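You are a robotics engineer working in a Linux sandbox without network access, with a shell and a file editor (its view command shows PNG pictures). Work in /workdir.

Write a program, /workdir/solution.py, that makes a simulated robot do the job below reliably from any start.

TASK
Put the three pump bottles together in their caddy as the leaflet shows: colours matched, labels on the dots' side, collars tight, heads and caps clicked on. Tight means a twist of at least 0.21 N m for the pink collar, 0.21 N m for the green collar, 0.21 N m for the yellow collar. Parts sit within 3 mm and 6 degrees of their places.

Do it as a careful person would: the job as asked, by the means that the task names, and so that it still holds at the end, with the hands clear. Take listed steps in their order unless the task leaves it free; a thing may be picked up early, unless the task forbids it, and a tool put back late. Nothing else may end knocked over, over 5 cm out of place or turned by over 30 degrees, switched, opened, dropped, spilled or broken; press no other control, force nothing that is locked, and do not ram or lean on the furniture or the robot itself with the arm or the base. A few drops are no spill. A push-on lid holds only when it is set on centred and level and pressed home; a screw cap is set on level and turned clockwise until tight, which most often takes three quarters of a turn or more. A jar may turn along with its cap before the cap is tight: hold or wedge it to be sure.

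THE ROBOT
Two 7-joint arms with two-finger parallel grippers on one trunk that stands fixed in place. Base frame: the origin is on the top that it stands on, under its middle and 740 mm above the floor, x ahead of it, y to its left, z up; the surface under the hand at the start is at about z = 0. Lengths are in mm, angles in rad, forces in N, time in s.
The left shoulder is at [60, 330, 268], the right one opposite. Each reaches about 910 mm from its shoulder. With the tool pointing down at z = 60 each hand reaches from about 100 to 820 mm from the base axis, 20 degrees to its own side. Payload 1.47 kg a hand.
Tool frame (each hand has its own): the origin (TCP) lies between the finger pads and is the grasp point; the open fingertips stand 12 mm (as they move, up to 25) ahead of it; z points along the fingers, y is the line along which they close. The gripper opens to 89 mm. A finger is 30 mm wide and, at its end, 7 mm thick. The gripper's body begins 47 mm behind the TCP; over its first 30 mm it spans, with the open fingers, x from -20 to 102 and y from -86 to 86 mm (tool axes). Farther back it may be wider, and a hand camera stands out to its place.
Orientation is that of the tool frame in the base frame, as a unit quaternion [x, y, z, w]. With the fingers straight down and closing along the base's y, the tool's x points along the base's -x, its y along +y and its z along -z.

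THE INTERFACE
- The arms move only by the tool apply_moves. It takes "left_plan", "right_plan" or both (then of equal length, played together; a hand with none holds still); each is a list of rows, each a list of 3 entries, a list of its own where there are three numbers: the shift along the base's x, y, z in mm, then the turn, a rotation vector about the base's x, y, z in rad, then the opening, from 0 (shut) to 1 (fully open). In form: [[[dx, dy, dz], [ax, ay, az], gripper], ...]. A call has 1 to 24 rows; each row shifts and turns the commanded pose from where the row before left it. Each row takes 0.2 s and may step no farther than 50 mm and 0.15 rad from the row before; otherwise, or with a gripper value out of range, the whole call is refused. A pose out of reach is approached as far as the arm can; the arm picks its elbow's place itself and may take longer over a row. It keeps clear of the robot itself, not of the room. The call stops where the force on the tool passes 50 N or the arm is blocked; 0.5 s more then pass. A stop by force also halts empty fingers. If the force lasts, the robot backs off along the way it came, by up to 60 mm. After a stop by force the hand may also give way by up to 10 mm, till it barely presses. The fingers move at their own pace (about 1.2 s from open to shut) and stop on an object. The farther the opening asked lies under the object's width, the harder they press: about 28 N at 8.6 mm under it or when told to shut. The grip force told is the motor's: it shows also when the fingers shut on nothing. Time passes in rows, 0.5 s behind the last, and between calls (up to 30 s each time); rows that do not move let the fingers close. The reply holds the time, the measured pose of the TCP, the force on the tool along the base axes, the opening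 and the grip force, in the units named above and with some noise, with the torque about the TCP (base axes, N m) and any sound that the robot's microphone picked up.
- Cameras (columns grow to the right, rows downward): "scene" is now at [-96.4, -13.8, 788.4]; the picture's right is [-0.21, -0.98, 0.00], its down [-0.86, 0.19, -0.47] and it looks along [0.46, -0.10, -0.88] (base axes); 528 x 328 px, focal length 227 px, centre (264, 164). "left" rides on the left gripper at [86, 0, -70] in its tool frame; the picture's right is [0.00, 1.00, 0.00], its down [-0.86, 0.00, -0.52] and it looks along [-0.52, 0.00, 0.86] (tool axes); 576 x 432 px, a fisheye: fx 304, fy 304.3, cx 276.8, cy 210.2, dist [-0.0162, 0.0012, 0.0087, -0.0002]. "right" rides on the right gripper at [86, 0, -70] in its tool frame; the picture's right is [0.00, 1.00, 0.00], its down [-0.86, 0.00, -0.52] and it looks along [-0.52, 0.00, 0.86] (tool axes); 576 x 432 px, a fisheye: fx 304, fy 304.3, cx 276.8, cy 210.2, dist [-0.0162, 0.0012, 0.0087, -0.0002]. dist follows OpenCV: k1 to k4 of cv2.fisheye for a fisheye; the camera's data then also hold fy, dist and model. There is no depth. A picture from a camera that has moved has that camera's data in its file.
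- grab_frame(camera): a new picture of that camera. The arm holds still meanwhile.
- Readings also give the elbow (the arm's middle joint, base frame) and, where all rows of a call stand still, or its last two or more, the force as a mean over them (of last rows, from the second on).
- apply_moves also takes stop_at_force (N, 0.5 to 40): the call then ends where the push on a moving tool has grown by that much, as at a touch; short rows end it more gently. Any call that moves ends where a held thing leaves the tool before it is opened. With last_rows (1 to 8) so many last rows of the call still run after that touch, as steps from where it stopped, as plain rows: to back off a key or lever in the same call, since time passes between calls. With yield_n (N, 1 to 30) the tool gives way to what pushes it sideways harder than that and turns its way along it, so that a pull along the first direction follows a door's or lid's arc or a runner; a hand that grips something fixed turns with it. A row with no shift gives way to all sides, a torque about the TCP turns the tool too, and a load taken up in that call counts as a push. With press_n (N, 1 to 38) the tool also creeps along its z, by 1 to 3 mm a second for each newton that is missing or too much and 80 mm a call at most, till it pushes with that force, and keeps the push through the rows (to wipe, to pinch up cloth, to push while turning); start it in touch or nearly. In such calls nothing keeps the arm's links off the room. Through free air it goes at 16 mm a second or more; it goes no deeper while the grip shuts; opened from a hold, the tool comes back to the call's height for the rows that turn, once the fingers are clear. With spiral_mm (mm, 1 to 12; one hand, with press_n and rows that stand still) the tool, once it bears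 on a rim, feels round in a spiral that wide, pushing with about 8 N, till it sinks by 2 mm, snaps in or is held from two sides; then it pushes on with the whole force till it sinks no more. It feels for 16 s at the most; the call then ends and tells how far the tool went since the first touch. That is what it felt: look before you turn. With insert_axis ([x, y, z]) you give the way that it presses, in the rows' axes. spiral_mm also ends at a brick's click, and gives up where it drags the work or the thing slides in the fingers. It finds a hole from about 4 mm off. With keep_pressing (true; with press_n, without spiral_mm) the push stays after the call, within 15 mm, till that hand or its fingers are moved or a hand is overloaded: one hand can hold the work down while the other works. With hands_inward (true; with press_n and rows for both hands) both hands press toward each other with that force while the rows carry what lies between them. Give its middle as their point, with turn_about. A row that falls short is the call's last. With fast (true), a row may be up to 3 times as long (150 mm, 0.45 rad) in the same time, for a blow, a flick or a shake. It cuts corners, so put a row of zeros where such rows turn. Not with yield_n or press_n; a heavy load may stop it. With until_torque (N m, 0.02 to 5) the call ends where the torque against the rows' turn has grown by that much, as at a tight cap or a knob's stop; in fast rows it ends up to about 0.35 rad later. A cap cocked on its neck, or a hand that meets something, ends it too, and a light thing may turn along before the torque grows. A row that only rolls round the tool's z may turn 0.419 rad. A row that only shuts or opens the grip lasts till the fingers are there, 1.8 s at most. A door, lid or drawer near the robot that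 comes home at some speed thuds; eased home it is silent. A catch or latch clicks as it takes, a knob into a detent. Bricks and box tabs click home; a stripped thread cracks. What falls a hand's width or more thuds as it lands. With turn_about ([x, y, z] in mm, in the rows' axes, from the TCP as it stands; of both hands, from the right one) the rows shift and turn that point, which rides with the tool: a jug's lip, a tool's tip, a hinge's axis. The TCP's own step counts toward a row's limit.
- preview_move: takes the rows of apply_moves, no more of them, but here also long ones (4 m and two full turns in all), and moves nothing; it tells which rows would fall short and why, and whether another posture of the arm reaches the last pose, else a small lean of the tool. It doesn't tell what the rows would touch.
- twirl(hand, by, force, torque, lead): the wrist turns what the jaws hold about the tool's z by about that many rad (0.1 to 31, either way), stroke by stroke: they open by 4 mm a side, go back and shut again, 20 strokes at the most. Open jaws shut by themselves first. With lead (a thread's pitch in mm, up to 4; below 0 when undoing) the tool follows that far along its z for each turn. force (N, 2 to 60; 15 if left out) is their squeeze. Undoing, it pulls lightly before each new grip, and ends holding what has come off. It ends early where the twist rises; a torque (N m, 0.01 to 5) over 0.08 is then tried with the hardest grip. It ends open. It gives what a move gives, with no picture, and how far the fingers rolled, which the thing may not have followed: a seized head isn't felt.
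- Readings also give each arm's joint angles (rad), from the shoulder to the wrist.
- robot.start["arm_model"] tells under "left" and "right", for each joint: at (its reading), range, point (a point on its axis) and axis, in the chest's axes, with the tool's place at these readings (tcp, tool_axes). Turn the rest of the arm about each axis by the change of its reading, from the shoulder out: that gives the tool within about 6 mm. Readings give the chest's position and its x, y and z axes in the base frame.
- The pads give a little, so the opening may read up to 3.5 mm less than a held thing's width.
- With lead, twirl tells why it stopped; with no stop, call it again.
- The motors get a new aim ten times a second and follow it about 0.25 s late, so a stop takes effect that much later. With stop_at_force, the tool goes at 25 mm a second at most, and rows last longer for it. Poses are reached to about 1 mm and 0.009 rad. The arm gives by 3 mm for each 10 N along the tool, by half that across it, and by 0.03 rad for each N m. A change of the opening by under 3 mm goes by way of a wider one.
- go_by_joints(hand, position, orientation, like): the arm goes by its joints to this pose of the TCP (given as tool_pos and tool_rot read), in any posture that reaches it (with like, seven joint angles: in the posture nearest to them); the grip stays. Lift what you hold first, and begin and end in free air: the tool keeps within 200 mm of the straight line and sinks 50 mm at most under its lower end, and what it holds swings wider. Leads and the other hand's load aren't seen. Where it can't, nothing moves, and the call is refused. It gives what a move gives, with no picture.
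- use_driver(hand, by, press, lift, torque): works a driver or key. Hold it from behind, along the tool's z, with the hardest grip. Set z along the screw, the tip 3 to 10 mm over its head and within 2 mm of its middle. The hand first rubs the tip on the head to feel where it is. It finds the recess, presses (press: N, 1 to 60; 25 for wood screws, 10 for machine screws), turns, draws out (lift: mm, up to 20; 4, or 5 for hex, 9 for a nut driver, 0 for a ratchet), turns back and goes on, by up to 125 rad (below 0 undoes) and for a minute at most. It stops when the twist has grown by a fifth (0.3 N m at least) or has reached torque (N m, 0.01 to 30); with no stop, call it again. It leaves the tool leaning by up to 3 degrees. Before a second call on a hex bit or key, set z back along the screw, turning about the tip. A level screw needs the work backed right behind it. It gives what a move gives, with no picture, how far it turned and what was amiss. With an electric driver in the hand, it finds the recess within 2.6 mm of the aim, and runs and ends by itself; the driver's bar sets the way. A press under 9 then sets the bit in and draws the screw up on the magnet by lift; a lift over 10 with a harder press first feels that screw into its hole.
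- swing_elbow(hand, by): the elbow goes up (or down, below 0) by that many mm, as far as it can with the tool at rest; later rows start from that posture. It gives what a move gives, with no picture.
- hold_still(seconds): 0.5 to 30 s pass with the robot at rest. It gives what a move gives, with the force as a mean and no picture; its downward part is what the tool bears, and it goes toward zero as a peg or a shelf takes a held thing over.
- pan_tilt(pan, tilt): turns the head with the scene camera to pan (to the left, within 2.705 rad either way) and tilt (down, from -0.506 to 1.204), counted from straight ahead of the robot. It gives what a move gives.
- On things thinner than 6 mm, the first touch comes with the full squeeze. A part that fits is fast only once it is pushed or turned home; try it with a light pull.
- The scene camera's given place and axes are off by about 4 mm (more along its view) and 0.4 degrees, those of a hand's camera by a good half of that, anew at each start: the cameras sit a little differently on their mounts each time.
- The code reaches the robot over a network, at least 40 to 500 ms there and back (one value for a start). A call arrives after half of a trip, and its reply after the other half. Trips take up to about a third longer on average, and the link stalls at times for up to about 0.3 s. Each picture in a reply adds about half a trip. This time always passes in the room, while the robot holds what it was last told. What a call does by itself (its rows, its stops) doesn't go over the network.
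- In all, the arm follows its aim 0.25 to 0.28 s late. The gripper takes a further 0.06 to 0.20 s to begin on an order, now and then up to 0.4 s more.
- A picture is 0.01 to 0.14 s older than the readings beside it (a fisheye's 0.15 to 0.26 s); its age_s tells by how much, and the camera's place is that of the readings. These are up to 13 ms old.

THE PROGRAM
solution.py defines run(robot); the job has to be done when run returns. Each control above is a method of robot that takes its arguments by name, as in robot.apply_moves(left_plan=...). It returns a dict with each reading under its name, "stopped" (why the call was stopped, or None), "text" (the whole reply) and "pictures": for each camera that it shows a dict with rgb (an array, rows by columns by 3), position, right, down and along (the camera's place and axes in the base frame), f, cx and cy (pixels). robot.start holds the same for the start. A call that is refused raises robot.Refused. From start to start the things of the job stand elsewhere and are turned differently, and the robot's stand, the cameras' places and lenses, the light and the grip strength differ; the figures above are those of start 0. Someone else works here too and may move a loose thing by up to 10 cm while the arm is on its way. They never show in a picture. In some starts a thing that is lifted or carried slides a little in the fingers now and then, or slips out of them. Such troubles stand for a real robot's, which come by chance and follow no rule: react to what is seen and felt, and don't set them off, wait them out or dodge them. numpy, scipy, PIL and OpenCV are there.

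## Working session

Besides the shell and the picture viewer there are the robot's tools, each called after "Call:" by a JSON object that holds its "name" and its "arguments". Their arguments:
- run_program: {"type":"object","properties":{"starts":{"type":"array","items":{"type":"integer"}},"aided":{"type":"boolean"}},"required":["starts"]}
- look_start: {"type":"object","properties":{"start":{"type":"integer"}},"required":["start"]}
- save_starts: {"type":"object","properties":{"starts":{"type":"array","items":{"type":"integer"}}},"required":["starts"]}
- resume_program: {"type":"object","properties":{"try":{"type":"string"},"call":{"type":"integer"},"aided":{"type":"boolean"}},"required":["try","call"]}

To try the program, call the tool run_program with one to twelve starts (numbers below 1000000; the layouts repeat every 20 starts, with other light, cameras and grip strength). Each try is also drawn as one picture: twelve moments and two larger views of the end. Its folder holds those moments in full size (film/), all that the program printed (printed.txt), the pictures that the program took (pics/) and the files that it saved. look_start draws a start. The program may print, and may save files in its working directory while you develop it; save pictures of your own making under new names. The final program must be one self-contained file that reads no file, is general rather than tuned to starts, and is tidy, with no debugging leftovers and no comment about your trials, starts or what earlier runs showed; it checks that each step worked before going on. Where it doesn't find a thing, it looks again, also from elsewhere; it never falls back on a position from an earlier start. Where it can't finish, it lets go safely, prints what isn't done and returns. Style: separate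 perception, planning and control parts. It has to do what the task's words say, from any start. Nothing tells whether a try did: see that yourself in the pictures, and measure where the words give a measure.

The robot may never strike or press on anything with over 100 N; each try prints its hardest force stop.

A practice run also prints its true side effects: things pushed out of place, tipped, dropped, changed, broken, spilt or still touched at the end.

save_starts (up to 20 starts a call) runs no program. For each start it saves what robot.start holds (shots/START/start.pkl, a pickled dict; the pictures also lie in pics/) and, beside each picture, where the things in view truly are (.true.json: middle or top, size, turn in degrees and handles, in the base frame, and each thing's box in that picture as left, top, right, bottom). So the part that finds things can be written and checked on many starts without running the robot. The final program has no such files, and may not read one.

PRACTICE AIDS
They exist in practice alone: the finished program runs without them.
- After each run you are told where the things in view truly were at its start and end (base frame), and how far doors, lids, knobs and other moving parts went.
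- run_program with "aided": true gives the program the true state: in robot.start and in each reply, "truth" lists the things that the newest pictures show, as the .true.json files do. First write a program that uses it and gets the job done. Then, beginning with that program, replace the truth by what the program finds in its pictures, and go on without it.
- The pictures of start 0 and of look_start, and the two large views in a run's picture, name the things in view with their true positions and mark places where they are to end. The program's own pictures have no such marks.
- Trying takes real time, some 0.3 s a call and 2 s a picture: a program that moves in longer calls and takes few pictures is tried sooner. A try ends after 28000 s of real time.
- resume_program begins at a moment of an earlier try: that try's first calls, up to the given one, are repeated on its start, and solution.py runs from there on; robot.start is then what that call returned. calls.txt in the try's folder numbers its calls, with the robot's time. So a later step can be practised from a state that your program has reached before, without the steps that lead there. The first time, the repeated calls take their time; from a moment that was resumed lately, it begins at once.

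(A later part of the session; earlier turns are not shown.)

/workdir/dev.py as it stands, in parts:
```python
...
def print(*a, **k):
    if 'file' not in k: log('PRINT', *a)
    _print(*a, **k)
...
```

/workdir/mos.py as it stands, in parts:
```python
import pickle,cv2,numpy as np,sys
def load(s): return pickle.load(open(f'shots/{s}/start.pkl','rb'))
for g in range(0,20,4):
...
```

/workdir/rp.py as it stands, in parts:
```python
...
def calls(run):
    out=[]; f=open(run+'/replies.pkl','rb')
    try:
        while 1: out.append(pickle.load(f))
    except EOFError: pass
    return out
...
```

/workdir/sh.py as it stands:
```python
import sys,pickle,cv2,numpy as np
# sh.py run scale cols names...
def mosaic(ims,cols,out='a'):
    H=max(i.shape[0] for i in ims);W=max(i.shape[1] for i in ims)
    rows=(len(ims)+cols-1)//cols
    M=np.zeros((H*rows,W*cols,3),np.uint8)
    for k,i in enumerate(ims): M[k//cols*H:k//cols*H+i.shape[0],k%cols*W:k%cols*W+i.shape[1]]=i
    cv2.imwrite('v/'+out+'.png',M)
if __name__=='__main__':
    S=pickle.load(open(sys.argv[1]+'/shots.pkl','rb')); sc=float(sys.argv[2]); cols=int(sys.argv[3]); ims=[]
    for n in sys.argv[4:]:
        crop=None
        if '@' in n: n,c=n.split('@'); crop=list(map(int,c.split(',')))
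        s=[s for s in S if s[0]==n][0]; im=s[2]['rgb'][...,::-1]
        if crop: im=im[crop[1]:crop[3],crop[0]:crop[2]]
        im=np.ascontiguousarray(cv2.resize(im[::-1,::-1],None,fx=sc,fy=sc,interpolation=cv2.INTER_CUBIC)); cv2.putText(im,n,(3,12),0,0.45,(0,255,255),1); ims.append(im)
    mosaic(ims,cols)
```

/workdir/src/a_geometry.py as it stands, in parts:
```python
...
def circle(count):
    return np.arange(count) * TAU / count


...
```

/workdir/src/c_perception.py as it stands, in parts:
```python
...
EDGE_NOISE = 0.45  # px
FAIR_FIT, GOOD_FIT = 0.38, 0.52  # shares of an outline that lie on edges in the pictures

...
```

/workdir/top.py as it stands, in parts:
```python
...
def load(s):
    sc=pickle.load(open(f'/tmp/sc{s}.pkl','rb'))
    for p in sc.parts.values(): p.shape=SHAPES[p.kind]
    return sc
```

```bash
cd /workdir && for s in 100 101 102 103 104 105 106 107; do echo "== $s"; grep -E "PRINT|TRUTH|HEARD|Trace|END" runs/013_start$s/log.txt | cut -c1-200 | awk '{k=$0; sub(/^[0-9]+s #[0-9]+ /,"",k); if(k!=p) print; else n++; p=k}' | head -22; done
```

```text
== 100
482s #283 TRUTH MOVE pink collar [422.0, -208.0, 9.0] -14.0 0 -> [425.0, -206.0, 9.0] -14.0 0
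483s #284 TRUTH MOVE pink collar [425.0, -206.0, 9.0] -14.0 0 -> [493.0, -165.0, 9.0] -7.0 0
492s #291 PRINT pink collar: the fingers shut to 0.0 mm
783s #426 PRINT green collar: go_by_joints was refused: it found no way there; nothing moved
806s #437 PRINT green collar: the left hand did not arrive: None
1392s #703 PRINT pink cap: the right hand did not arrive: None
1416s #714 PRINT pink cap: go_by_joints was refused: it found no way there; nothing moved
1455s #734 PRINT pink cap: the right hand did not arrive: None
1477s #745 PRINT pink cap: go_by_joints was refused: it found no way there; nothing moved
1584s #799 TRUTH MOVE pink travel cap [278.0, 238.0, 28.0] -31.0 90 -> [162.0, 291.0, 20.0] -23.0 90
1584s #799 HEARD thud
1584s #799 PRINT yellow cap: it slipped out of the fingers
1586s #800 TRUTH MOVE pink travel cap [162.0, 291.0, 20.0] -23.0 90 -> [202.0, 274.0, 20.0] 157.0 90
1586s #800 TRUTH MOVE yellow travel cap [467.0, 168.0, 27.0] -32.0 89 -> [494.0, 156.0, 24.0] -36.0 81
1605s #813 PRINT yellow cap: there is no way to take it
1753s #891 PRINT Not done: green collar, green head, green cap, yellow cap
1753s #891 END cpu 175
== 101
719s #355 PRINT green collar: the left hand did not arrive: None
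1285s #576 TRUTH MOVE pink pump head [338.0, -331.0, 16.0] -174.0 0 -> [345.0, -373.0, 16.0] -171.0 1
1286s #577 TRUTH MOVE pink pump head [345.0, -373.0, 16.0] -171.0 1 -> [347.0, -382.0, 16.0] -171.0 0
1294s #583 PRINT pink head: the fingers shut to 0.0 mm
1693s #823 PRINT yellow cap: go_by_joints was refused: it found no way there; nothing moved
1838s #896 PRINT yellow cap: the right hand did not arrive: None
2034s #999 PRINT Not done: green collar, green head, green cap, yellow cap
2034s #999 END cpu 268
== 102
211s #126 PRINT green bottle: the right hand did not arrive: None
412s #217 PRINT yellow bottle: the right hand did not arrive: None
435s #228 PRINT yellow bottle: there is no clear way
462s #240 PRINT yellow bottle: the right hand did not arrive: None
577s #287 PRINT yellow bottle: there is no clear way
604s #299 PRINT green bottle: the right hand did not arrive: None
809s #390 PRINT yellow bottle: the right hand did not arrive: None
1217s #548 PRINT pink head: the fingers shut to 22.0 mm
1251s #564 PRINT pink head: the fingers shut to 22.7 mm
1315s #590 PRINT pink head: the left hand did not arrive: None
1747s #731 PRINT Not done: green bottle, yellow bottle, green pump, yellow pump, green collar, yellow collar, pink head, green head, yellow head, pink cap, green cap, yellow cap
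1747s #731 END cpu 432
== 103
264s #137 TRUTH MOVE green travel cap [334.0, 297.0, 36.0] 91.0 45 -> [358.0, 304.0, 25.0] 146.0 80
270s #138 TRUTH MOVE green travel cap [358.0, 304.0, 25.0] 146.0 80 -> [360.0, 304.0, 20.0] 155.0 90
440s #232 PRINT pink pump: it is not to be seen
871s #426 TRUTH MOVE green collar [282.0, -355.0, 17.0] 27.0 0 -> [313.0, -381.0, 17.0] 27.0 0
872s #427 TRUTH MOVE green collar [313.0, -381.0, 17.0] 27.0 0 -> [327.0, -393.0, 17.0] 27.0 0
885s #435 PRINT green collar: the fingers shut to 0.0 mm
1038s #522 PRINT green collar: the right hand did not arrive: stopped in row 8 (right hand): the force on the tool passed its limit at 50 N (the readings are from after the stop); the commanded pose i
1048s #529 TRUTH MOVE pink pump head [177.0, -369.0, 16.0] -91.0 0 -> [126.0, -396.0, 15.0] -90.0 0
1048s #529 TRUTH MOVE green collar [330.0, -393.0, 17.0] 27.0 0 -> [279.0, -418.0, 17.0] 28.0 0
1048s #529 TRUTH MOVE green pump head [165.0, -496.0, 7.0] -69.0 90 -> [129.0, -505.0, 7.0] -82.0 90
1054s #534 TRUTH MOVE pink pump head [126.0, -396.0, 15.0] -91.0 0 -> [124.0, -385.0, 16.0] -94.0 0
1054s #534 TRUTH MOVE green collar [279.0, -421.0, 17.0] 27.0 0 -> [276.0, -416.0, 17.0] 24.0 0
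1054s #534 TRUTH MOVE green pump head [128.0, -505.0, 7.0] -83.0 90 -> [121.0, -504.0, 7.0] -84.0 90
1054s #534 PRINT green collar: the right hand did not arrive: stopped in row 2 (right hand): the held thing left the tool; the commanded pose is now the measured one
1056s #535 TRUTH MOVE pink pump head [124.0, -385.0, 16.0] -94.0 0 -> [126.0, -357.0, 16.0] -102.0 0
1056s #535 TRUTH MOVE green collar [276.0, -416.0, 17.0] 24.0 0 -> [270.0, -412.0, 17.0] 15.0 0
1056s #535 TRUTH MOVE green pump head [121.0, -504.0, 7.0] -84.0 90 -> [103.0, -496.0, 7.0] -95.0 90
1161s #600 TRUTH MOVE pump board [301.0, -454.0, 58.0] -83.0 0 -> [234.0, -468.0, 58.0] -95.0 0
1205s #621 PRINT green collar: the right hand did not arrive: stopped in row 8 (right hand): the force on the tool passed its limit at 50 N (the readings are from after the stop); the commanded pose i
1217s #628 TRUTH MOVE pink pump head [128.0, -356.0, 16.0] -103.0 0 -> [88.0, -366.0, 16.0] -105.0 0
1217s #628 TRUTH MOVE green collar [271.0, -412.0, 17.0] 15.0 0 -> [227.0, -427.0, 17.0] 13.0 0
1217s #628 TRUTH MOVE green pump head [103.0, -496.0, 7.0] -95.0 90 -> [58.0, -500.0, 7.0] -97.0 90
== 104
214s #125 PRINT green bottle: go_by_joints was refused: it found no way there; nothing moved
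332s #183 PRINT yellow bottle: there is no clear way
365s #211 PRINT green bottle: go_by_joints was refused: it found no way there; nothing moved
673s #363 PRINT green bottle: the right hand did not arrive: None
683s #368 PRINT yellow bottle: there is no clear way
988s #521 PRINT pink cap: there is no clear way
1018s #561 PRINT Not done: green bottle, yellow bottle, green pump, yellow pump, green collar, yellow collar, green head, yellow head, pink cap, green cap, yellow cap
1018s #561 END cpu 210
== 105
112s #69 PRINT Stopped: go_by_joints was refused: it found no way there; nothing moved
112s #69 PRINT Not done: pink bottle, green bottle, yellow bottle, pink pump, green pump, yellow pump, pink collar, green collar, yellow collar, pink head, green head, yellow head, pink cap, green cap
112s #69 END cpu 23
== 106
207s #121 PRINT green bottle: the left hand did not arrive: stopped in row 14 (left hand): the arm was blocked (hand on something outside); the commanded pose is now the measured one
220s #128 PRINT green bottle: the left hand did not arrive: stopped in row 9 (left hand): the arm was blocked (hand on something outside); the commanded pose is now the measured one
232s #135 PRINT green bottle: the left hand did not arrive: stopped in row 6 (left hand): the arm was blocked (hand on something outside); the commanded pose is now the measured one
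243s #142 PRINT green bottle: the left hand did not arrive: stopped in row 6 (left hand): the force on the tool passed its limit at 50 N (the readings are from after the stop); the commanded pose is n
255s #149 PRINT green bottle: the left hand did not arrive: stopped in row 6 (left hand): the arm was blocked (hand on something outside); the commanded pose is now the measured one
267s #156 PRINT green bottle: the left hand did not arrive: stopped in row 6 (left hand): the force on the tool passed its limit at 50 N (the readings are from after the stop); the commanded pose is n
279s #163 PRINT green bottle: the left hand did not arrive: stopped in row 6 (left hand): the arm was blocked (hand on something outside); the commanded pose is now the measured one
341s #199 PRINT green bottle: the left hand did not arrive: stopped in row 7 (left hand): the force on the tool passed its limit at 50 N (the readings are from after the stop); the commanded pose is n
354s #206 PRINT green bottle: the left hand did not arrive: stopped in row 6 (left hand): the arm was blocked (hand on something outside); the commanded pose is now the measured one
365s #213 PRINT green bottle: the left hand did not arrive: stopped in row 6 (left hand): the force on the tool passed its limit at 50 N (the readings are from after the stop); the commanded pose is n
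377s #220 PRINT green bottle: the left hand did not arrive: stopped in row 6 (left hand): the arm was blocked (hand on something outside); the commanded pose is now the measured one
679s #348 TRUTH MOVE yellow collar [243.0, 21.0, 9.0] 83.0 0 -> [246.0, 20.0, 9.0] 83.0 0
680s #349 TRUTH MOVE yellow collar [246.0, 20.0, 9.0] 83.0 0 -> [337.0, -12.0, 9.0] 84.0 0
688s #355 PRINT yellow collar: the fingers shut to 0.1 mm
938s #473 TRUTH MOVE pink pump head [575.0, -258.0, 8.0] -107.0 0 -> [574.0, -254.0, 8.0] -132.0 1
1214s #651 PRINT Not done: green bottle, green pump, green collar, green head, green cap
1214s #651 END cpu 142
== 107
190s #115 PRINT pink bottle: the right hand did not arrive: None
378s #216 PRINT yellow bottle: the left hand did not arrive: stopped in row 4 (left hand): the force on the tool passed its limit at 62 N (the readings are from after the stop); the commanded pose is 
387s #223 PRINT yellow bottle: the left hand did not arrive: stopped in row 4 (left hand): the force on the tool passed its limit at 58 N (the readings are from after the stop); the commanded pose is 
422s #246 PRINT yellow bottle: it lies otherwise than it seemed
438s #255 PRINT yellow bottle: the left hand did not arrive: stopped in row 3 (left hand): the force on the tool passed its limit at 50 N (the readings are from after the stop); the commanded pose is 
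507s #294 PRINT pink bottle: the right hand did not arrive: None
791s #436 PRINT green collar: there is no clear way
1139s #569 PRINT green head: go_by_joints was refused: it found no way there; nothing moved
1475s #762 PRINT Not done: pink bottle, pink pump, pink collar, pink head, green head, pink cap, green cap
1475s #762 END cpu 175
```

```bash
cd /workdir && ls runs/013_start106; cat off.py top.py; head -c 2500 runs/013_start106/calls.txt
```

```text
calls.log
calls.txt
film
film.png
log.txt
pics
printed.txt
solution.py
import pickle,time,sys,os
os.environ['OPENBLAS_NUM_THREADS']='1'
exec(''.join(open('/workdir/src/'+f).read() for f in sorted(os.listdir('/workdir/src')) if f[0] in 'abcd' and f.endswith('.py')))
cv2.setNumThreads(1)
from sh import mosaic
np.set_printoptions(precision=2,suppress=True,linewidth=200)
STARTS=(100,101,103,104,105,106,110,111,112,113,117,119)
_st=pickle.load(open('/workdir/shots/3/start.pkl','rb'))
KIN={h:Kinematics(_st['arm_model'][h],make_pose(_st['chest position'])) for h in HANDS}
TN={'bottle':'bottle','pump':'pump','collar':'collar','head':'pump head','cap':'travel cap'}
def rsolid(r,hand,p):
    S=[]
    for h in HANDS:
        T=make_pose(r[h+'_tool_pos'],Rotation.from_quat(r[h+'_tool_rot']).as_matrix())
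        S+=[Solid.of(finger_blocks(r[h+'_grip_width'])+(HAND_BODY+HAND_CAMERA if h!=hand else [])).at(T),Solid.of(KIN[h].blocks(np.array(r[h+'_joint angles'])))]
    return Solid.union(S)
def addv(sc,shots,f):
    for n,h,p,_,r in shots:
        if f(n): v=sc.add_view(h,p,rsolid(r,h,p)); v.name=n
def tcentre(th):
    c={'bottle':[0,0,53],'pump':[0,0,-33.5],'collar':[0,0,9],'head':[0,-3,7.5],'cap':[0,0,32],'caddy':[0,0,20]}[th.kind]; return to_outer(th.pose,c)
def err(th,T):
    t=T.get((th.colour+' '+TN[th.kind]) if th.colour else 'bottle caddy')
    if th.pose is None: return 'LOST',True
    e=tcentre(th)-t['centre']; tl=np.degrees(tilt_of(th.pose))-t['tilt']; y=np.degrees(wrap(heading(th.pose[:3,0])-np.radians(t['yaw']))) if th.kind in('bottle','head','caddy') and t['tilt']<5 else 0
    return f'{e} tilt {t["tilt"]}{tl:+.0f} yaw{y:+.0f}',(norm(e)>2.2 or abs(tl)>5 or abs(y)>(12 if th.kind=='head' else 3))
def draw(th,v,sc,px=300,reach=3,pad=14):
    P=outline(th,v)[0]; uv=v.project(P)[0]; c=(uv.max(0)+uv.min(0))/2; k=px/(np.ptp(uv,axis=0).max()+pad); A=np.array([[k,0,px/2-k*c[0]],[0,k,px/2-k*c[1]]])
    im=cv2.warpAffine(np.clip(v.image[...,::-1]*1.4,0,255).astype(np.uint8),A,(px,px),flags=cv2.INTER_CUBIC)
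    f=lambda uv,col:[cv2.circle(im,(int(round(p[0])),int(round(p[1]))),1,col,-1) for p in uv@A[:,:2].T+A[:,2]]
    f(uv,(255,255,0)); e=sc.edges(th,[v],reach)[0]
    if len(e.offsets): f(v.project(e.points+e.normals/norm(e.normals)[:,None]**2*e.offsets[:,None])[0],(0,0,255))
    cv2.putText(im,f'{th.name} {getattr(v,"name",v.number)}',(3,12),0,.45,(0,255,255)); return im
from off import *
COL={'pink':(160,90,255),'green':(60,200,60),'yellow':(0,220,240),None:(130,130,130),'wood':(120,160,200)}
def top(sc,centre=(360,-100),span=1300,px=800,tools=()):
    im=np.full((px,px,3),40,np.uint8); k=px/span
    f=lambda P:np.column_stack([px/2-(P[:,1]-centre[1])*k,px/2-(P[:,0]-centre[0])*k]).round().astype(np.int32)
    for th in sc.boards+sorted(sc.things(),key=lambda t:t.middle[2]):
        for b in th.shape.blocks:
            h=cv2.convexHull(f(to_outer(th.pose,b.vertices())))
            cv2.fillConvexPoly(im,h,COL[th.colour] if th.kind!='cap' else tuple(int(c*.5+120) for c in COL[th.colour])); cv2.polylines(im,[h],True,(0,0,0))
        if th.kind in('caddy','bottle'): p=f(to_outer(th.pose,np.array([[0,-38 if th.kind=='caddy' else -23,50]])))[0]; cv2.circle(im,tuple(map(int,p)),3,(255,255,255),-1)
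    for a in KIN.values(): cv2.circle(im,tuple(map(int,f(a.base[None])[0])),int(64*k),(200,200,200),1)
    for T,op in tools:
        for b in finger_blocks(op)+HAND_BODY+HAND_CAMERA: cv2.polylines(im,[cv2.convexHull(f(to_outer(T,b.vertices())))],True,(255,255,0))
    return im
def load(s):
    sc=pickle.load(open(f'/tmp/sc{s}.pkl','rb'))
    for p in sc.parts.values(): p.shape=SHAPES[p.kind]
    return sc
1 3.1 s go_by_joints
2 4.0 s apply_moves
3 10.7 s go_by_joints
4 11.6 s apply_moves
5 11.7 s grab_frame
6 14.1 s go_by_joints
7 15.7 s apply_moves
8 15.9 s grab_frame
9 18.1 s go_by_joints
10 19.0 s apply_moves
11 19.2 s grab_frame
12 21.6 s go_by_joints
13 23.2 s apply_moves
14 23.4 s grab_frame
15 25.2 s go_by_joints
16 26.1 s apply_moves
17 26.2 s grab_frame
18 28.2 s go_by_joints
19 29.1 s apply_moves
20 29.3 s grab_frame
21 32.2 s go_by_joints
22 33.1 s apply_moves
23 33.3 s grab_frame
24 35.3 s go_by_joints
25 36.2 s apply_moves
26 36.3 s grab_frame
27 40.7 s go_by_joints
28 43.4 s go_by_joints
29 45.1 s apply_moves
30 45.3 s grab_frame
31 47.6 s go_by_joints
32 49.2 s apply_moves
33 49.4 s grab_frame
34 51.6 s go_by_joints
35 52.5 s apply_moves
36 52.7 s grab_frame
37 55.0 s go_by_joints
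38 56.7 s apply_moves
39 56.9 s grab_frame
40 58.7 s go_by_joints
41 59.5 s apply_moves
42 59.7 s grab_frame
43 61.7 s go_by_joints
44 62.6 s apply_moves
45 62.7 s grab_frame
46 65.7 s go_by_joints
47 66.6 s apply_moves
48 66.7 s grab_frame
49 69.4 s go_by_joints
50 71.1 s apply_moves
51 71.2 s grab_frame
52 97.6 s go_by_joints
53 99.5 s apply_moves
54 100.4 s apply_moves
55 100.5 s grab_frame
56 102.2 s apply_moves
57 103.0 s apply_moves
58 103.2 s grab_frame
59 108.8 s apply_moves
60 109.7 s apply_moves
61 110.6 s apply_moves
62 110.8 s grab_frame
63 112.4 s apply_moves
64 113.3 s apply_moves
65 113.4 s grab_frame
66 116.4 s apply_moves
67 120.4 s go_by_joints
68 122.9 s go_by_joints
69 124.8 s apply_moves
70 125.7 s apply_moves
71 125.9 s grab_frame
72 127.5 s apply_moves
73 128.3 s apply_moves
74 128.5 s grab_frame
75 131.6 s apply_moves
76 136.0 s go_by_joints
77 137.9 s apply_moves
78 138.8 s apply_moves
79 139.0 s grab_frame
80 140.6 s apply_moves
81 141.4 s apply_moves
82 141.6 s grab_frame
83 145.1 s apply_moves
84 147.9 s go_by_joints
85 149.8 s apply_moves
86 150.6 s apply_moves
87 150.8 s grab_frame
88 153.0 s apply_moves
89 153.8 s apply_moves
90 154.0 s grab_frame
91 158.7 s apply_moves
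92 159.6 s apply_moves
93 159.7 s grab_frame
94 163.7 s apply_moves
95 164.8 s apply_moves
96 166.8 s apply_moves
97 167.7 s apply_moves
98 172.7 s apply_moves
99 174.4 s apply_moves
100 175.2 s apply_moves
101 175.4 s grab_frame
102 177.1 s apply_moves
103 177.9 s apply_moves
104 178.1 s grab_frame
105 179.2 s apply_moves
106 180.4 s apply_moves
107 181.5 s apply_moves
108 185.3 s apply_moves
109 186.6 s apply_moves
110 187.7 s apply_moves
111 188.5 s apply_moves
112 1
```

```bash
cd /workdir && sed -n '395,430p' runs/013_start100/calls.log | cut -c1-330; echo; grep -n "" runs/013_start100/calls.log | grep -E "^[0-9]+:(42[0-9]|43[0-9]) " | cut -c1-420
```

```text
506 945.4 apply r 2x[ 1.7 -0.3 -3. ]  [324.5, -123.7, 27.0] y1.48 t0.00 F [-0.7, 0.5, 0.8] M [0.0, 0.0, -0.02] w 44.8  
507 947.0 apply r 1x[0. 0. 0.]  [324.4, -123.6, 26.9] y1.49 t0.00 F [0.1, 0.1, -0.3] M [-0.03, -0.01, -0.01] w 31.0  
508 947.9 apply r 1x[ 0.  0. 35.]  [324.0, -122.6, 62.1] y1.49 t0.00 F [0.7, -0.8, -0.2] M [0.03, 0.01, 0.02] w 31.0  held [ 0.3 -0.  18.1] 0
509 951.0 apply r 11x[-54.2  85.4 128.7]  [268.2, -37.6, 191.4] y-4.64 t0.00 F [-0.8, -0.4, -0.5] M [-0.03, 0.01, 0.05] w 31.0  held [-0.6  0.1 18.4] 0
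510 952.6 apply r 4x[-4.4 60.8  0. ]  [264.0, 21.8, 190.2] y-4.64 t0.00 F [0.2, 0.4, -0.2] M [0.02, 0.01, 0.0] w 31.0  held [-0.1 -0.1 18.2] 0
511 953.6 apply r 1x[0. 0. 0.]  [264.0, 21.4, 190.2] y-4.64 t0.00 F [-1.2, -0.8, 0.4] M [0.01, -0.01, 0.0] w 31.0  held [-0.5 -0.1 18.2] 0
513 955.3 apply r 3x[  3.8 -58.9   1. ]  [271.7, -36.5, 193.8] y-4.64 t0.00 F [0.0, -0.5, 0.6] M [-0.03, 0.0, -0.01] w 31.0  held [-0.4 -0.4 17.8] 0
514 956.3 apply r 1x[0. 0. 0.]  [271.6, -36.1, 193.7] y-4.64 t0.00 F [0.1, -0.1, 0.7] M [0.03, -0.02, -0.02] w 31.0  held [-0.  -0.5 17.7] 0
516 957.7 apply r 1x[-1.8  0.2  0. ]  [268.7, -34.7, 193.2] y-4.64 t0.01 F [0.1, -0.2, -0.1] M [0.01, -0.03, 0.01] w 31.0  held [ 0.2 -0.2 18.2] 1
517 959.2 apply r 4x[  1.1  -1.2 -18.7] {'stop_at_force': 5.0} [268.9, -36.3, 173.2] y-4.64 t0.01 F [0.3, 0.4, 0.4] M [-0.02, -0.01, -0.01] w 31.0  held [-0.2 -0.2 18.2] 0
518 960.4 apply r 2x[0.9 0.4 1.3]  [269.8, -36.7, 174.8] y-4.63 t0.00 F [0.1, -0.4, 0.6] M [0.0, -0.02, -0.02] w 31.0  held [ 0.3 -0.1 17.8] 0
519 961.5 apply r 2x[ 0.   0.6 -0.2]  [269.7, -35.9, 174.3] y-4.64 t0.01 F [0.2, 0.1, 0.6] M [0.01, 0.04, 0.02] w 31.0  held [-0.  -0.4 18.3] 1
520 963.5 apply r 6x[  0.1   0.  -27.8] {'stop_at_force': 5.0} [270.0, -35.6, 145.2] y-4.63 t0.00 F [0.1, 0.3, -0.7] M [0.02, 0.01, 0.0] w 31.0  held [ 0.4  0.1 18.2] 0
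521 964.6 apply r 2x[-0.2 -0.3  1.3]  [269.5, -36.5, 146.3] y-4.64 t0.00 F [-0.6, -0.5, -0.2] M [-0.04, -0.01, -0.01] w 31.0  held [-0.5 -0.5 18.3] 0
522 965.8 apply r 2x[0.2 0.5 0.1]  [270.1, -35.3, 147.1] y-4.63 t0.01 F [-0.3, 0.3, 0.0] M [-0.04, 0.01, 0.02] w 31.0  held [-0.3 -0.1 18.1] 0
523 966.9 apply r 2x[-0.2 -0.4 -0.5]  [270.1, -35.5, 146.2] y-4.64 t0.00 F [-0.4, -0.5, 0.3] M [-0.01, -0.02, 0.02] w 31.0  held [-0.5  0.1 18.2] 0
524 970.1 apply r 11x[ -0.3  -0.4 -10.3] {'stop_at_force': 5.0} [269.7, -35.7, 139.7] y-4.64 t0.00 F [-0.2, 0.1, 1.0] M [0.0, 0.03, -0.01] w 31.0 {'stopped': 'stopped in row 11 (right hand): FORCE'} held [-0.7 -0.4 17.7] 0
525 971.7 apply r 4x[0. 0. 0.] {'press_n': 6.0} [269.9, -35.7, 139.6] y-4.64 t0.00 F [-2.2, -1.5, 5.6] M [-0.04, 0.1, -0.01] w 31.0  held [ 0.3 -0.1 18.6] 0
526 1022.9 twirl r  {'by': 12.566370614359172} [269.1, -36.6, 133.7] y-4.63 t0.01 F [0.1, -0.8, 0.6] M [-0.01, -0.01, -0.02] w 47.2 {'fingers rolled': 12.566, 'strokes': 5} held [-0.5 -0.  17.7] 0
527 1060.6 twirl r  {'by': 12.566370614359172} [269.3, -37.0, 131.1] y-4.24 t0.01 F [-0.2, -0.4, 0.2] M [0.0, 0.0, -0.01] w 47.0 {'stopped': 'the twist at the wrist rose to the torque asked for', 'fingers rolled': 6.458, 'strokes': 4} held [-0.2  0.1 19.1] 0
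528 1062.1 apply r 1x[0. 0. 0.]  [269.3, -37.0, 131.1] y-4.24 t0.01 F [0.2, 0.2, -0.2] M [-0.05, 0.02, 0.02] w 44.6  held [-0.2  0.1 19.1] 0
529 1063.3 apply r 2x[ 0.3  0.3 40. ]  [268.6, -37.3, 170.5] y-4.24 t0.01 F [-1.4, -0.6, -0.4] M [0.04, 0.0, 0.01] w 44.6  
530 1064.3 apply r 1x[0. 0. 0.]  [269.0, -37.2, 170.9] y-4.24 t0.01 F [0.8, 1.2, 0.6] M [0.02, -0.03, 0.01] w 44.6  
532 1067.5 apply r 10x[  0.8   0.9 173.7]  [268.8, -34.3, 344.9] y-4.24 t0.00 F [0.0, 0.0, 0.2] M [0.0, 0.01, -0.02] w 44.6  
533 1069.2 go_by r   [227.6, -197.9, 344.6] y-4.32 t0.00 F [0.1, -0.7, -1.1] M [0.01, -0.02, 0.0] w 44.6  
534 1071.2 apply r 6x[  -0.6    0.7 -195. ]  [225.6, -194.1, 151.9] y-4.32 t0.00 F [-0.8, -0.4, -0.3] M [0.02, -0.01, 0.0] w 89.0  
535 1072.1 apply r 1x[0. 0. 0.]  [225.5, -194.2, 152.1] y-4.32 t0.01 F [-0.7, -0.3, -0.1] M [0.01, 0.02, 0.03] w 89.0  
537 1074.0 apply r 3x[-29.   71.   -2.6]  [197.8, -122.0, 146.2] y-4.31 t0.00 F [0.3, -0.1, 0.1] M [-0.01, -0.03, -0.01] w 89.0  
538 1075.0 apply r 1x[0. 0. 0.]  [198.0, -122.3, 146.2] y-4.31 t0.00 F [-0.4, 0.6, 0.5] M [-0.01, -0.04, 0.01] w 89.0  
540 1080.2 apply r 11x[  0.3   0.1 197.9]  [198.6, -124.3, 344.6] y-4.31 t0.00 F [0.4, -0.1, -0.8] M [-0.03, -0.02, 0.02] w 89.0  
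541 1085.2 go_by r   [300.2, -561.3, 344.8] y-2.40 t0.00 F [0.2, -0.9, -0.4] M [0.02, 0.01, -0.03] w 89.0  
542 1088.4 go_by l   [219.2, -179.7, 344.2] y0.19 t0.01 F [-0.2, 0.0, -0.1] M [0.04, 0.01, 0.05] w 45.3  
543 1089.6 apply l 8x[   0.     0.7 -275.4]  [218.4, -180.1, 301.1] y0.19 t0.01 F [-0.4, 0.5, 0.4] M [0.02, 0.0, 0.0] w 45.3 {'left hand out of reach, approached as far as the arm can': 'row 2 (row 2: the arm would meet the other arm; short by 25.0 mm and 0.0 rad)'} 
544 1090.8 apply l 2x[ 0.7 -0.2 44.9]  [219.7, -179.3, 343.9] y0.19 t0.00 F [-0.2, 0.6, -0.1] M [0.03, -0.02, 0.02] w 45.3  
545 1094.0 go_by l   [298.8, 561.3, 344.9] y-3.88 t0.00 F [0.0, 0.3, 0.4] M [0.01, 0.01, 0.02] w 45.3  
546 1097.4 go_by r   [239.4, -179.5, 345.1] y-3.14 t0.00 F [0.1, 0.0, -0.6] M [-0.02, 0.01, 0.04] w 89.0  

324:420 772.9 apply r 1x[0. 0. 0.]  [211.7, -158.3, 149.8] y-1.18 t0.01 F [0.3, 0.9, 0.2] M [-0.01, 0.0, -0.03] w 88.6  
325:422 774.6 apply r 3x[ 31.8 -77.9  -0.4]  [245.8, -240.1, 148.5] y-1.18 t0.00 F [0.2, -0.6, -0.1] M [0.03, 0.01, -0.01] w 88.6  
326:423 775.6 apply r 1x[0. 0. 0.]  [245.9, -239.7, 148.8] y-1.18 t0.00 F [0.6, 0.7, 0.7] M [-0.03, 0.04, -0.02] w 88.6  
327:425 780.1 apply r 11x[  2.4   1.4 195.5]  [247.0, -239.5, 344.2] y-1.18 t0.00 F [0.1, -0.3, -0.4] M [0.01, -0.02, 0.01] w 88.6  
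328:426 782.6 go_by r   [299.5, -561.0, 345.0] y-2.40 t0.00 F [-0.6, 0.8, 0.1] M [0.0, 0.01, 0.0] w 88.6  
329:427 786.5 go_by r   [239.6, -179.1, 345.2] y-3.14 t0.00 F [0.1, -0.1, -0.4] M [0.05, -0.02, 0.0] w 88.6  
330:428 788.5 apply r 6x[  -0.7    0.  -195.9]  [237.5, -178.1, 147.5] y-3.14 t0.01 F [0.2, 0.3, -0.3] M [0.0, 0.0, 0.0] w 88.6  
331:429 789.5 apply r 1x[0. 0. 0.]  [237.4, -178.2, 147.4] y-3.14 t0.01 F [0.1, -0.5, 0.4] M [-0.02, 0.04, 0.0] w 88.6  
332:431 791.2 apply r 3x[-78.5  -0.7   2. ]  [160.0, -178.7, 151.3] y-3.15 t0.00 F [0.4, -1.2, 0.0] M [-0.04, 0.01, -0.01] w 88.6  
333:432 792.2 apply r 1x[0. 0. 0.]  [160.0, -178.7, 151.3] y-3.14 t0.00 F [0.2, 0.0, -0.5] M [0.0, -0.03, -0.01] w 88.6  
334:434 797.0 apply r 11x[ 15.8  23.4 193.4]  [175.3, -155.8, 344.4] y-3.14 t0.00 F [-0.2, 0.2, -0.3] M [-0.05, 0.02, 0.0] w 88.6  
335:435 800.8 go_by r   [299.7, -561.1, 344.9] y-2.40 t0.00 F [-0.1, 0.2, -0.2] M [-0.02, 0.0, 0.01] w 88.6  
336:436 803.9 go_by l   [219.6, -179.6, 345.0] y0.95 t0.00 F [0.2, -0.6, -0.1] M [0.02, -0.03, -0.04] w 88.6  
337:437 805.8 apply l 8x[  -0.2    0.9 -276.3]  [218.2, -177.8, 275.8] y0.94 t0.00 F [-0.4, 0.4, 0.3] M [-0.01, 0.0, 0.0] w 45.3 {'left hand out of reach, approached as far as the arm can': 'row 3 (row 3: the arm would meet the other arm; short by 32.0 mm and 0.0 rad)'} 
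338:438 807.2 apply l 2x[ 0.1  0.3 70.2]  [219.2, -177.1, 346.5] y0.94 t0.00 F [-0.1, 0.0, 0.0] M [-0.03, -0.01, 0.0] w 45.3  
339:439 810.4 go_by l   [299.8, 561.4, 344.6] y-3.88 t0.01 F [-0.2, 0.0, -0.7] M [0.0, 0.03, 0.0] w 45.3  
```

View /workdir/runs/013_start106/film.png

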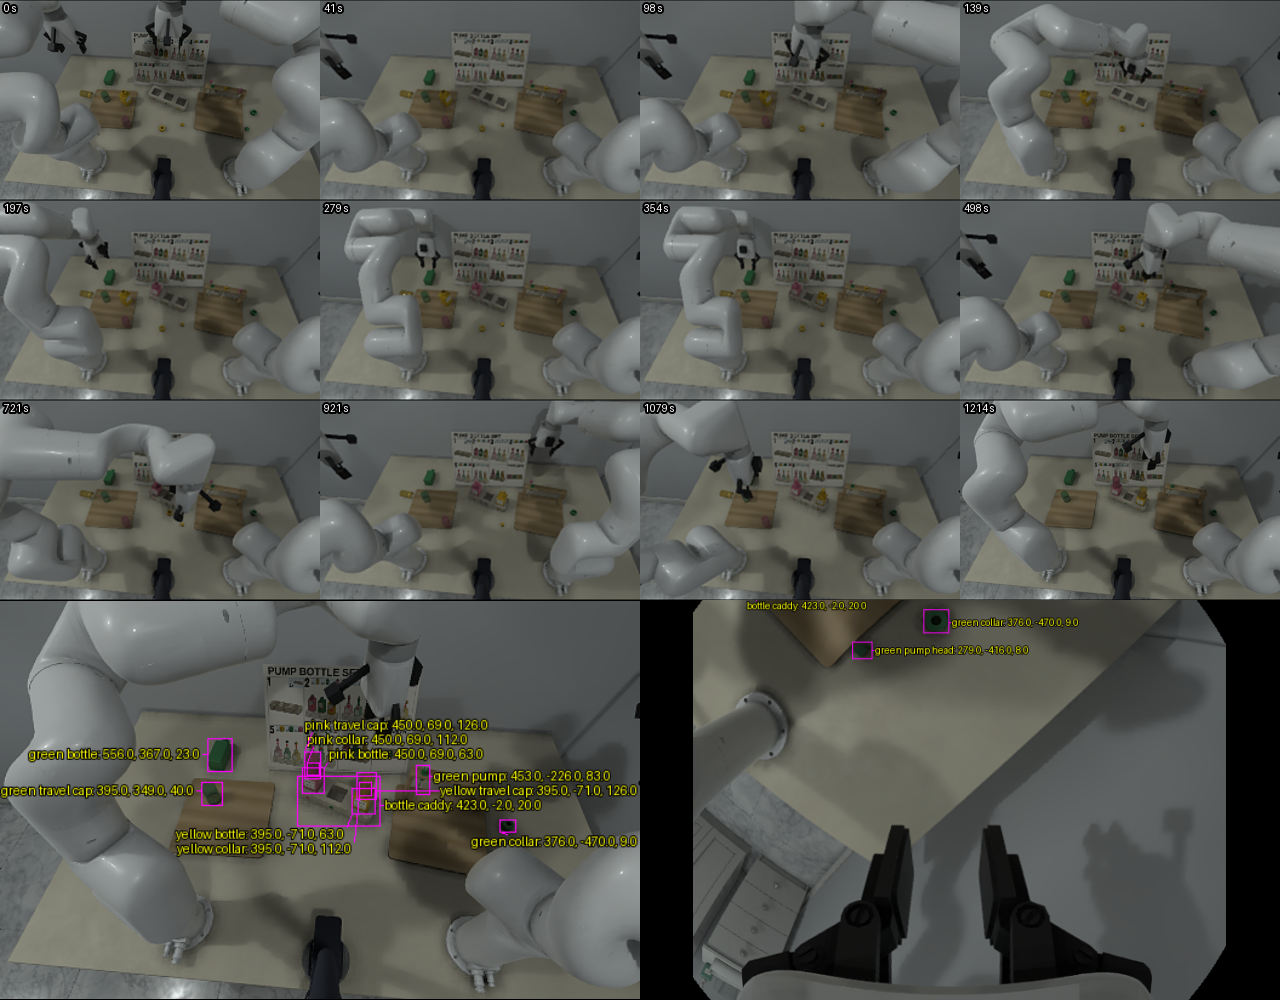

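```bash
cd /workdir && cat > fails.py <<'E'
import re,sys,glob,collections
for d in sorted(glob.glob(sys.argv[1]+'*')):
    seen=set()
    for l in open(d+'/calls.log'):
        if 'out of reach' in l or ("'stopped'" in l and 'FORCE' not in l and 'torque asked' not in l):
            l=re.sub(r' M \[.*?\]','',l).replace('hand out of reach, approached as far as the arm can','OOR').replace('stopped in ','').replace('(the readings are from after the stop)','').replace('the force on the tool passed its limit','LIMIT')
            k=re.sub(r'[-\d.]+','',l.split('{')[-1])[:60]+str([round(float(x)/30) for x in re.findall(r'\[([-\d.]+), ([-\d.]+), ([-\d.]+)\]',l)[0]])
            if k not in seen: print(d[-3:],l.strip()[:260])
            seen.add(k)
E
python3 fails.py runs/013_
```

```text
100 437 805.8 apply l 8x[  -0.2    0.9 -276.3]  [218.2, -177.8, 275.8] y0.94 t0.00 F [-0.4, 0.4, 0.3] w 45.3 {'left OOR': 'row 3 (row 3: the arm would meet the other arm; short by 32.0 mm and 0.0 rad)'}
100 450 833.0 apply l 8x[  -0.6    0.9 -276.5]  [217.7, -178.5, 301.3] y0.81 t0.00 F [-0.6, 0.7, -0.5] w 45.3 {'left OOR': 'row 2 (row 2: the arm would meet the other arm; short by 27.0 mm and 0.0 rad)'}
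100 703 1392.5 apply r 8x[  20.9  103.2 -241.4]  [174.9, 216.1, 302.6] y-4.07 t0.00 F [-0.1, 0.3, -0.2] w 53.0 {'right OOR': 'row 2 (row 2: the arm would meet the other arm; short by 20.0 mm and 0.0 rad)'}
100 799 1583.8 apply l 21x[-143.3 -409.6  138.5]  [334.0, 154.4, 230.5] y-1.14 t0.01 F [0.1, 0.9, 0.0] w 0.0 {'stopped': 'row 14 (left hand): the held thing left the tool', 'heard': 'thud'} held [-42.9 125.4 204.2] 89
101 355 719.0 apply l 18x[  19.1 -165.4 -275.9]  [170.8, -197.0, 311.3] y-3.03 t0.00 F [0.1, 0.6, 0.4] w 44.6 {'left OOR': 'row 2 (row 2: the arm would meet the other arm; short by 32.0 mm and 0.0 rad)'}
101 368 750.5 apply l 18x[  18.1 -165.5 -275.4]  [168.0, -197.0, 316.8] y-2.97 t0.00 F [0.6, -0.7, 0.0] w 44.6 {'left OOR': 'row 1 (row 1: the arm would meet the other arm; short by 4.0 mm and 0.0 rad)'}
101 896 1838.2 apply r 8x[  61.4   36.3 -265.6]  [180.5, 201.4, 319.8] y0.21 t0.05 F [-0.3, 1.5, -0.3] w 52.2 {'right OOR': 'row 1 (row 1: the arm would meet the other arm; short by 9.0 mm and 0.017 rad)'}
101 998 2033.0 apply r 8x[  48.2   35.5 -264.8]  [209.4, 194.6, 258.8] y0.61 t0.17 F [0.2, -0.3, -0.9] w 52.2 {'right OOR': 'row 3 (row 3: the arm would meet the other arm; short by 14.0 mm and 0.035 rad)'}
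102 126 210.9 apply r 7x[  26.2  111.9 -192. ]  [187.2, 217.7, 307.5] y-4.37 t0.00 F [0.7, -0.1, 0.4] w 60.0 {'right OOR': 'row 2 (row 2: the arm would meet the other arm; short by 20.0 mm and 0.0 rad)'}
102 217 411.9 apply r 6x[   0.3   -0.6 -199.5]  [70.4, 158.0, 329.7] y-4.50 t0.00 F [0.2, -0.2, -0.2] w 60.0 {'right OOR': 'row 1 (row 1: the arm would meet the other arm; short by 18.0 mm and 0.0 rad)'}
102 590 1315.4 apply l 9x[  37.6 -171.7 -266.9]  [222.9, -206.2, 314.7] y0.61 t0.02 F [-0.4, 0.6, 0.2] w 33.0 {'left OOR': 'row 2 (row 2: the arm would meet the other arm; short by 34.0 mm and 0.017 rad)'}
102 616 1394.3 apply l 9x[  36.6 -171.7 -267.3]  [221.9, -205.6, 315.8] y0.61 t0.02 F [-0.2, -0.1, -0.5] w 33.0 {'left OOR': 'row 2 (row 2: the arm would meet the other arm; short by 36.0 mm and 0.017 rad)'}
102 704 1663.3 apply l 9x[  37.6 -171.5 -266.8]  [225.0, -212.8, 304.1] y0.63 t0.03 F [0.8, -0.3, -0.7] w 33.0 {'left OOR': 'row 2 (row 2: the arm would meet the other arm; short by 21.0 mm and 0.0 rad)'}
103 522 1037.7 apply r 8x[   0.    -0.4 -269.6]  [330.3, -392.2, 99.1] y1.26 t0.01 F [-1.0, -0.2, -0.2] w 45.2 {'stopped': 'row 8 (right hand): LIMIT at 50 N ', 'stops so far': '1, the hardest at 50 N'}
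103 534 1054.3 apply r 2x[-4.4  0.9 -5.4]  [333.4, -394.7, 83.7] y1.28 t0.01 F [-1.8, 0.1, 6.6] w 68.4 {'stopped': 'row 2 (right hand): the held thing left the tool', 'stops so far': '1, the hardest at 50 N'}
103 621 1205.2 apply r 8x[  -6.   -14.5 -269.9]  [274.4, -402.5, 100.7] y1.13 t0.11 F [-0.3, -0.3, 1.7] w 45.3 {'stopped': 'row 8 (right hand): LIMIT at 50 N ', 'stops so far': '2, the hardest at 50 N'}
103 982 1930.9 apply r 2x[-2.1  1.2 -2.8]  [252.5, -446.6, 75.8] y1.39 t0.04 F [-1.9, 0.4, -0.6] w 49.2 {'stopped': 'row 2 (right hand): LIMIT at 73 N ', 'stops so far': '3, the hardest at 73 N'}
103 1065 2079.6 apply r 8x[   0.3   -0.  -269.6]  [265.0, -447.3, 82.6] y1.26 t0.01 F [0.3, -0.4, 0.2] w 44.8 {'stopped': 'row 8 (right hand): LIMIT at 50 N ', 'stops so far': '4, the hardest at 73 N'}
103 1194 2313.0 apply r 9x[ -1.8   2.3 -40.7] {'stop_at_force': 7.0} [235.4, -480.9, 77.6] y1.42 t0.04 F [0.5, -0.1, 1.0] w 49.9 {'stopped': 'row 2 (right hand): LIMIT at 55 N ', 'stops so far': '6, the hardest at 73 N'}
104 363 672.6 apply r 8x[   1.7   74.3 -253.2]  [175.0, 197.6, 345.0] y-2.89 t0.00 F [-0.8, 0.0, 0.2] w 60.0 {'right OOR': 'row 1 (row 1: the arm would meet the other arm; short by 34.0 mm and 0.017 rad)'}
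106 121 207.3 apply l 15x[ 89.4  52.2 -67. ]  [589.4, 352.7, 99.8] y-2.93 t0.51 F [0.0, -0.7, -0.5] w 59.9 {'stopped': 'row 14 (left hand): the arm was blocked (hand on something outside)', 'the left wrist leant on something, up to 56 N': '', 'hardest press of bas
106 128 219.6 apply l 9x[122.9  17.8 -66.7]  [571.2, 360.1, 100.8] y-3.12 t0.52 F [-0.7, 0.1, -1.1] w 60.0 {'stopped': 'row 9 (left hand): the arm was blocked (hand on something outside)', 'the left wrist leant on something, up to 60 N': '', 'hardest press of base
106 142 243.1 apply l 6x[127.   -4.2 -67. ]  [582.1, 363.7, 99.7] y-3.19 t0.53 F [0.1, -0.5, -0.8] w 60.0 {'stopped': 'row 6 (left hand): LIMIT at 50 N ', 'the left wrist leant on something, up to 100 N': '', 'hardest press of base, trunk or arm so far': '100 N', 
106 199 341.2 apply l 8x[  11.5    9.7 -261.6]  [606.0, 361.9, 175.3] y-3.21 t0.42 F [-0.6, -0.4, 0.2] w 59.8 {'stopped': 'row 7 (left hand): LIMIT at 50 N ', 'the left wrist leant on something, up to 50 N': '', 'hardest press of base, trunk or arm so far': '116 N
106 213 365.2 apply l 6x[127.4  -5.2 -65.6]  [585.2, 363.8, 99.4] y-3.20 t0.52 F [-1.0, 0.7, 1.4] w 60.1 {'stopped': 'row 6 (left hand): LIMIT at 50 N ', 'the left wrist leant on something, up to 106 N': '', 'hardest press of base, trunk or arm so far': '116 N', '
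106 242 417.8 apply l 7x[  0.    0.  245.2]  [567.0, 364.3, 332.5] y-3.20 t0.53 F [-0.5, -0.3, -0.2] w 60.2 {'left OOR': 'row 7 (row 7: the arm is stretched; short by 13.0 mm and 0.0 rad)', 'hardest press of base, trunk or arm so far': '116 N', 'stops so far': '14
107 115 190.5 apply r 8x[  64.7   23.5 -252.8]  [180.8, 196.5, 338.8] y0.01 t0.01 F [0.1, 0.2, -0.6] w 60.0 {'right OOR': 'row 1 (row 1: the arm would meet the other arm; short by 26.0 mm and 0.052 rad)'}
107 139 237.2 apply r 8x[  65.1   22.4 -252.3]  [198.2, 201.4, 270.5] y-3.14 t0.15 F [0.2, -0.3, -0.1] w 60.0 {'right OOR': 'row 3 (row 3: the arm would meet the other arm; short by 22.0 mm and 0.052 rad)'}
107 216 378.3 apply l 4x[ 92.8 -62.   35. ]  [651.5, 255.8, 309.7] y-3.68 t0.01 F [-0.4, 0.4, -0.1] w 88.8 {'stopped': 'row 4 (left hand): LIMIT at 62 N ', 'stops so far': '1, the hardest at 62 N'}
107 255 438.0 apply l 3x[ 98.4 -15.9 -19. ]  [646.8, 239.7, 338.8] y-3.53 t0.02 F [-3.3, 0.9, 1.4] w 88.7 {'stopped': 'row 3 (left hand): LIMIT at 50 N ', 'stops so far': '3, the hardest at 62 N'}
```

```bash
cd /workdir && ls shots; cat sh.py; cat > w0.py <<'E'
from off import *
import json
ims=[]
for s in sorted(int(x) for x in os.listdir('shots'))[:20]:
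    st=pickle.load(open(f'shots/{s}/start.pkl','rb')); p=st['pictures']['scene']
    im=cv2.resize(np.clip(p['rgb'][...,::-1]*1.3,0,255).astype(np.uint8),None,fx=1,fy=1)
    R=np.column_stack([p['right'],p['down'],p['along']])
    def pr(P):
        L=(np.array(P,float)-p['position'])@R; return tuple(int(round(x)) for x in (L[:2]/L[2]*p['f']+[p['cx'],p['cy']]))
    for x,c in ((700,(0,0,255)),(750,(0,255,0)),(800,(255,0,0))):
        for y in range(-900,701,100): cv2.circle(im,pr([x,y,0]),1,c,-1)
    im=im[:200,40:488]
    cv2.putText(im,str(s),(3,12),0,.5,(0,255,255)); ims.append(im)
cv2.imwrite('v/a.png',np.vstack([np.hstack(ims[i:i+3]) for i in range(0,18,3)]))
E
python3 w0.py
```

```text
0
1
10
11
12
13
14
15
16
17
18
19
2
3
4
5
6
7
8
9
import sys,pickle,cv2,numpy as np
# sh.py run scale cols names...
def mosaic(ims,cols,out='a'):
    H=max(i.shape[0] for i in ims);W=max(i.shape[1] for i in ims)
    rows=(len(ims)+cols-1)//cols
    M=np.zeros((H*rows,W*cols,3),np.uint8)
    for k,i in enumerate(ims): M[k//cols*H:k//cols*H+i.shape[0],k%cols*W:k%cols*W+i.shape[1]]=i
    cv2.imwrite('v/'+out+'.png',M)
if __name__=='__main__':
    S=pickle.load(open(sys.argv[1]+'/shots.pkl','rb')); sc=float(sys.argv[2]); cols=int(sys.argv[3]); ims=[]
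    for n in sys.argv[4:]:
        crop=None
        if '@' in n: n,c=n.split('@'); crop=list(map(int,c.split(',')))
        s=[s for s in S if s[0]==n][0]; im=s[2]['rgb'][...,::-1]
        if crop: im=im[crop[1]:crop[3],crop[0]:crop[2]]
        im=np.ascontiguousarray(cv2.resize(im[::-1,::-1],None,fx=sc,fy=sc,interpolation=cv2.INTER_CUBIC)); cv2.putText(im,n,(3,12),0,0.45,(0,255,255),1); ims.append(im)
    mosaic(ims,cols)
```

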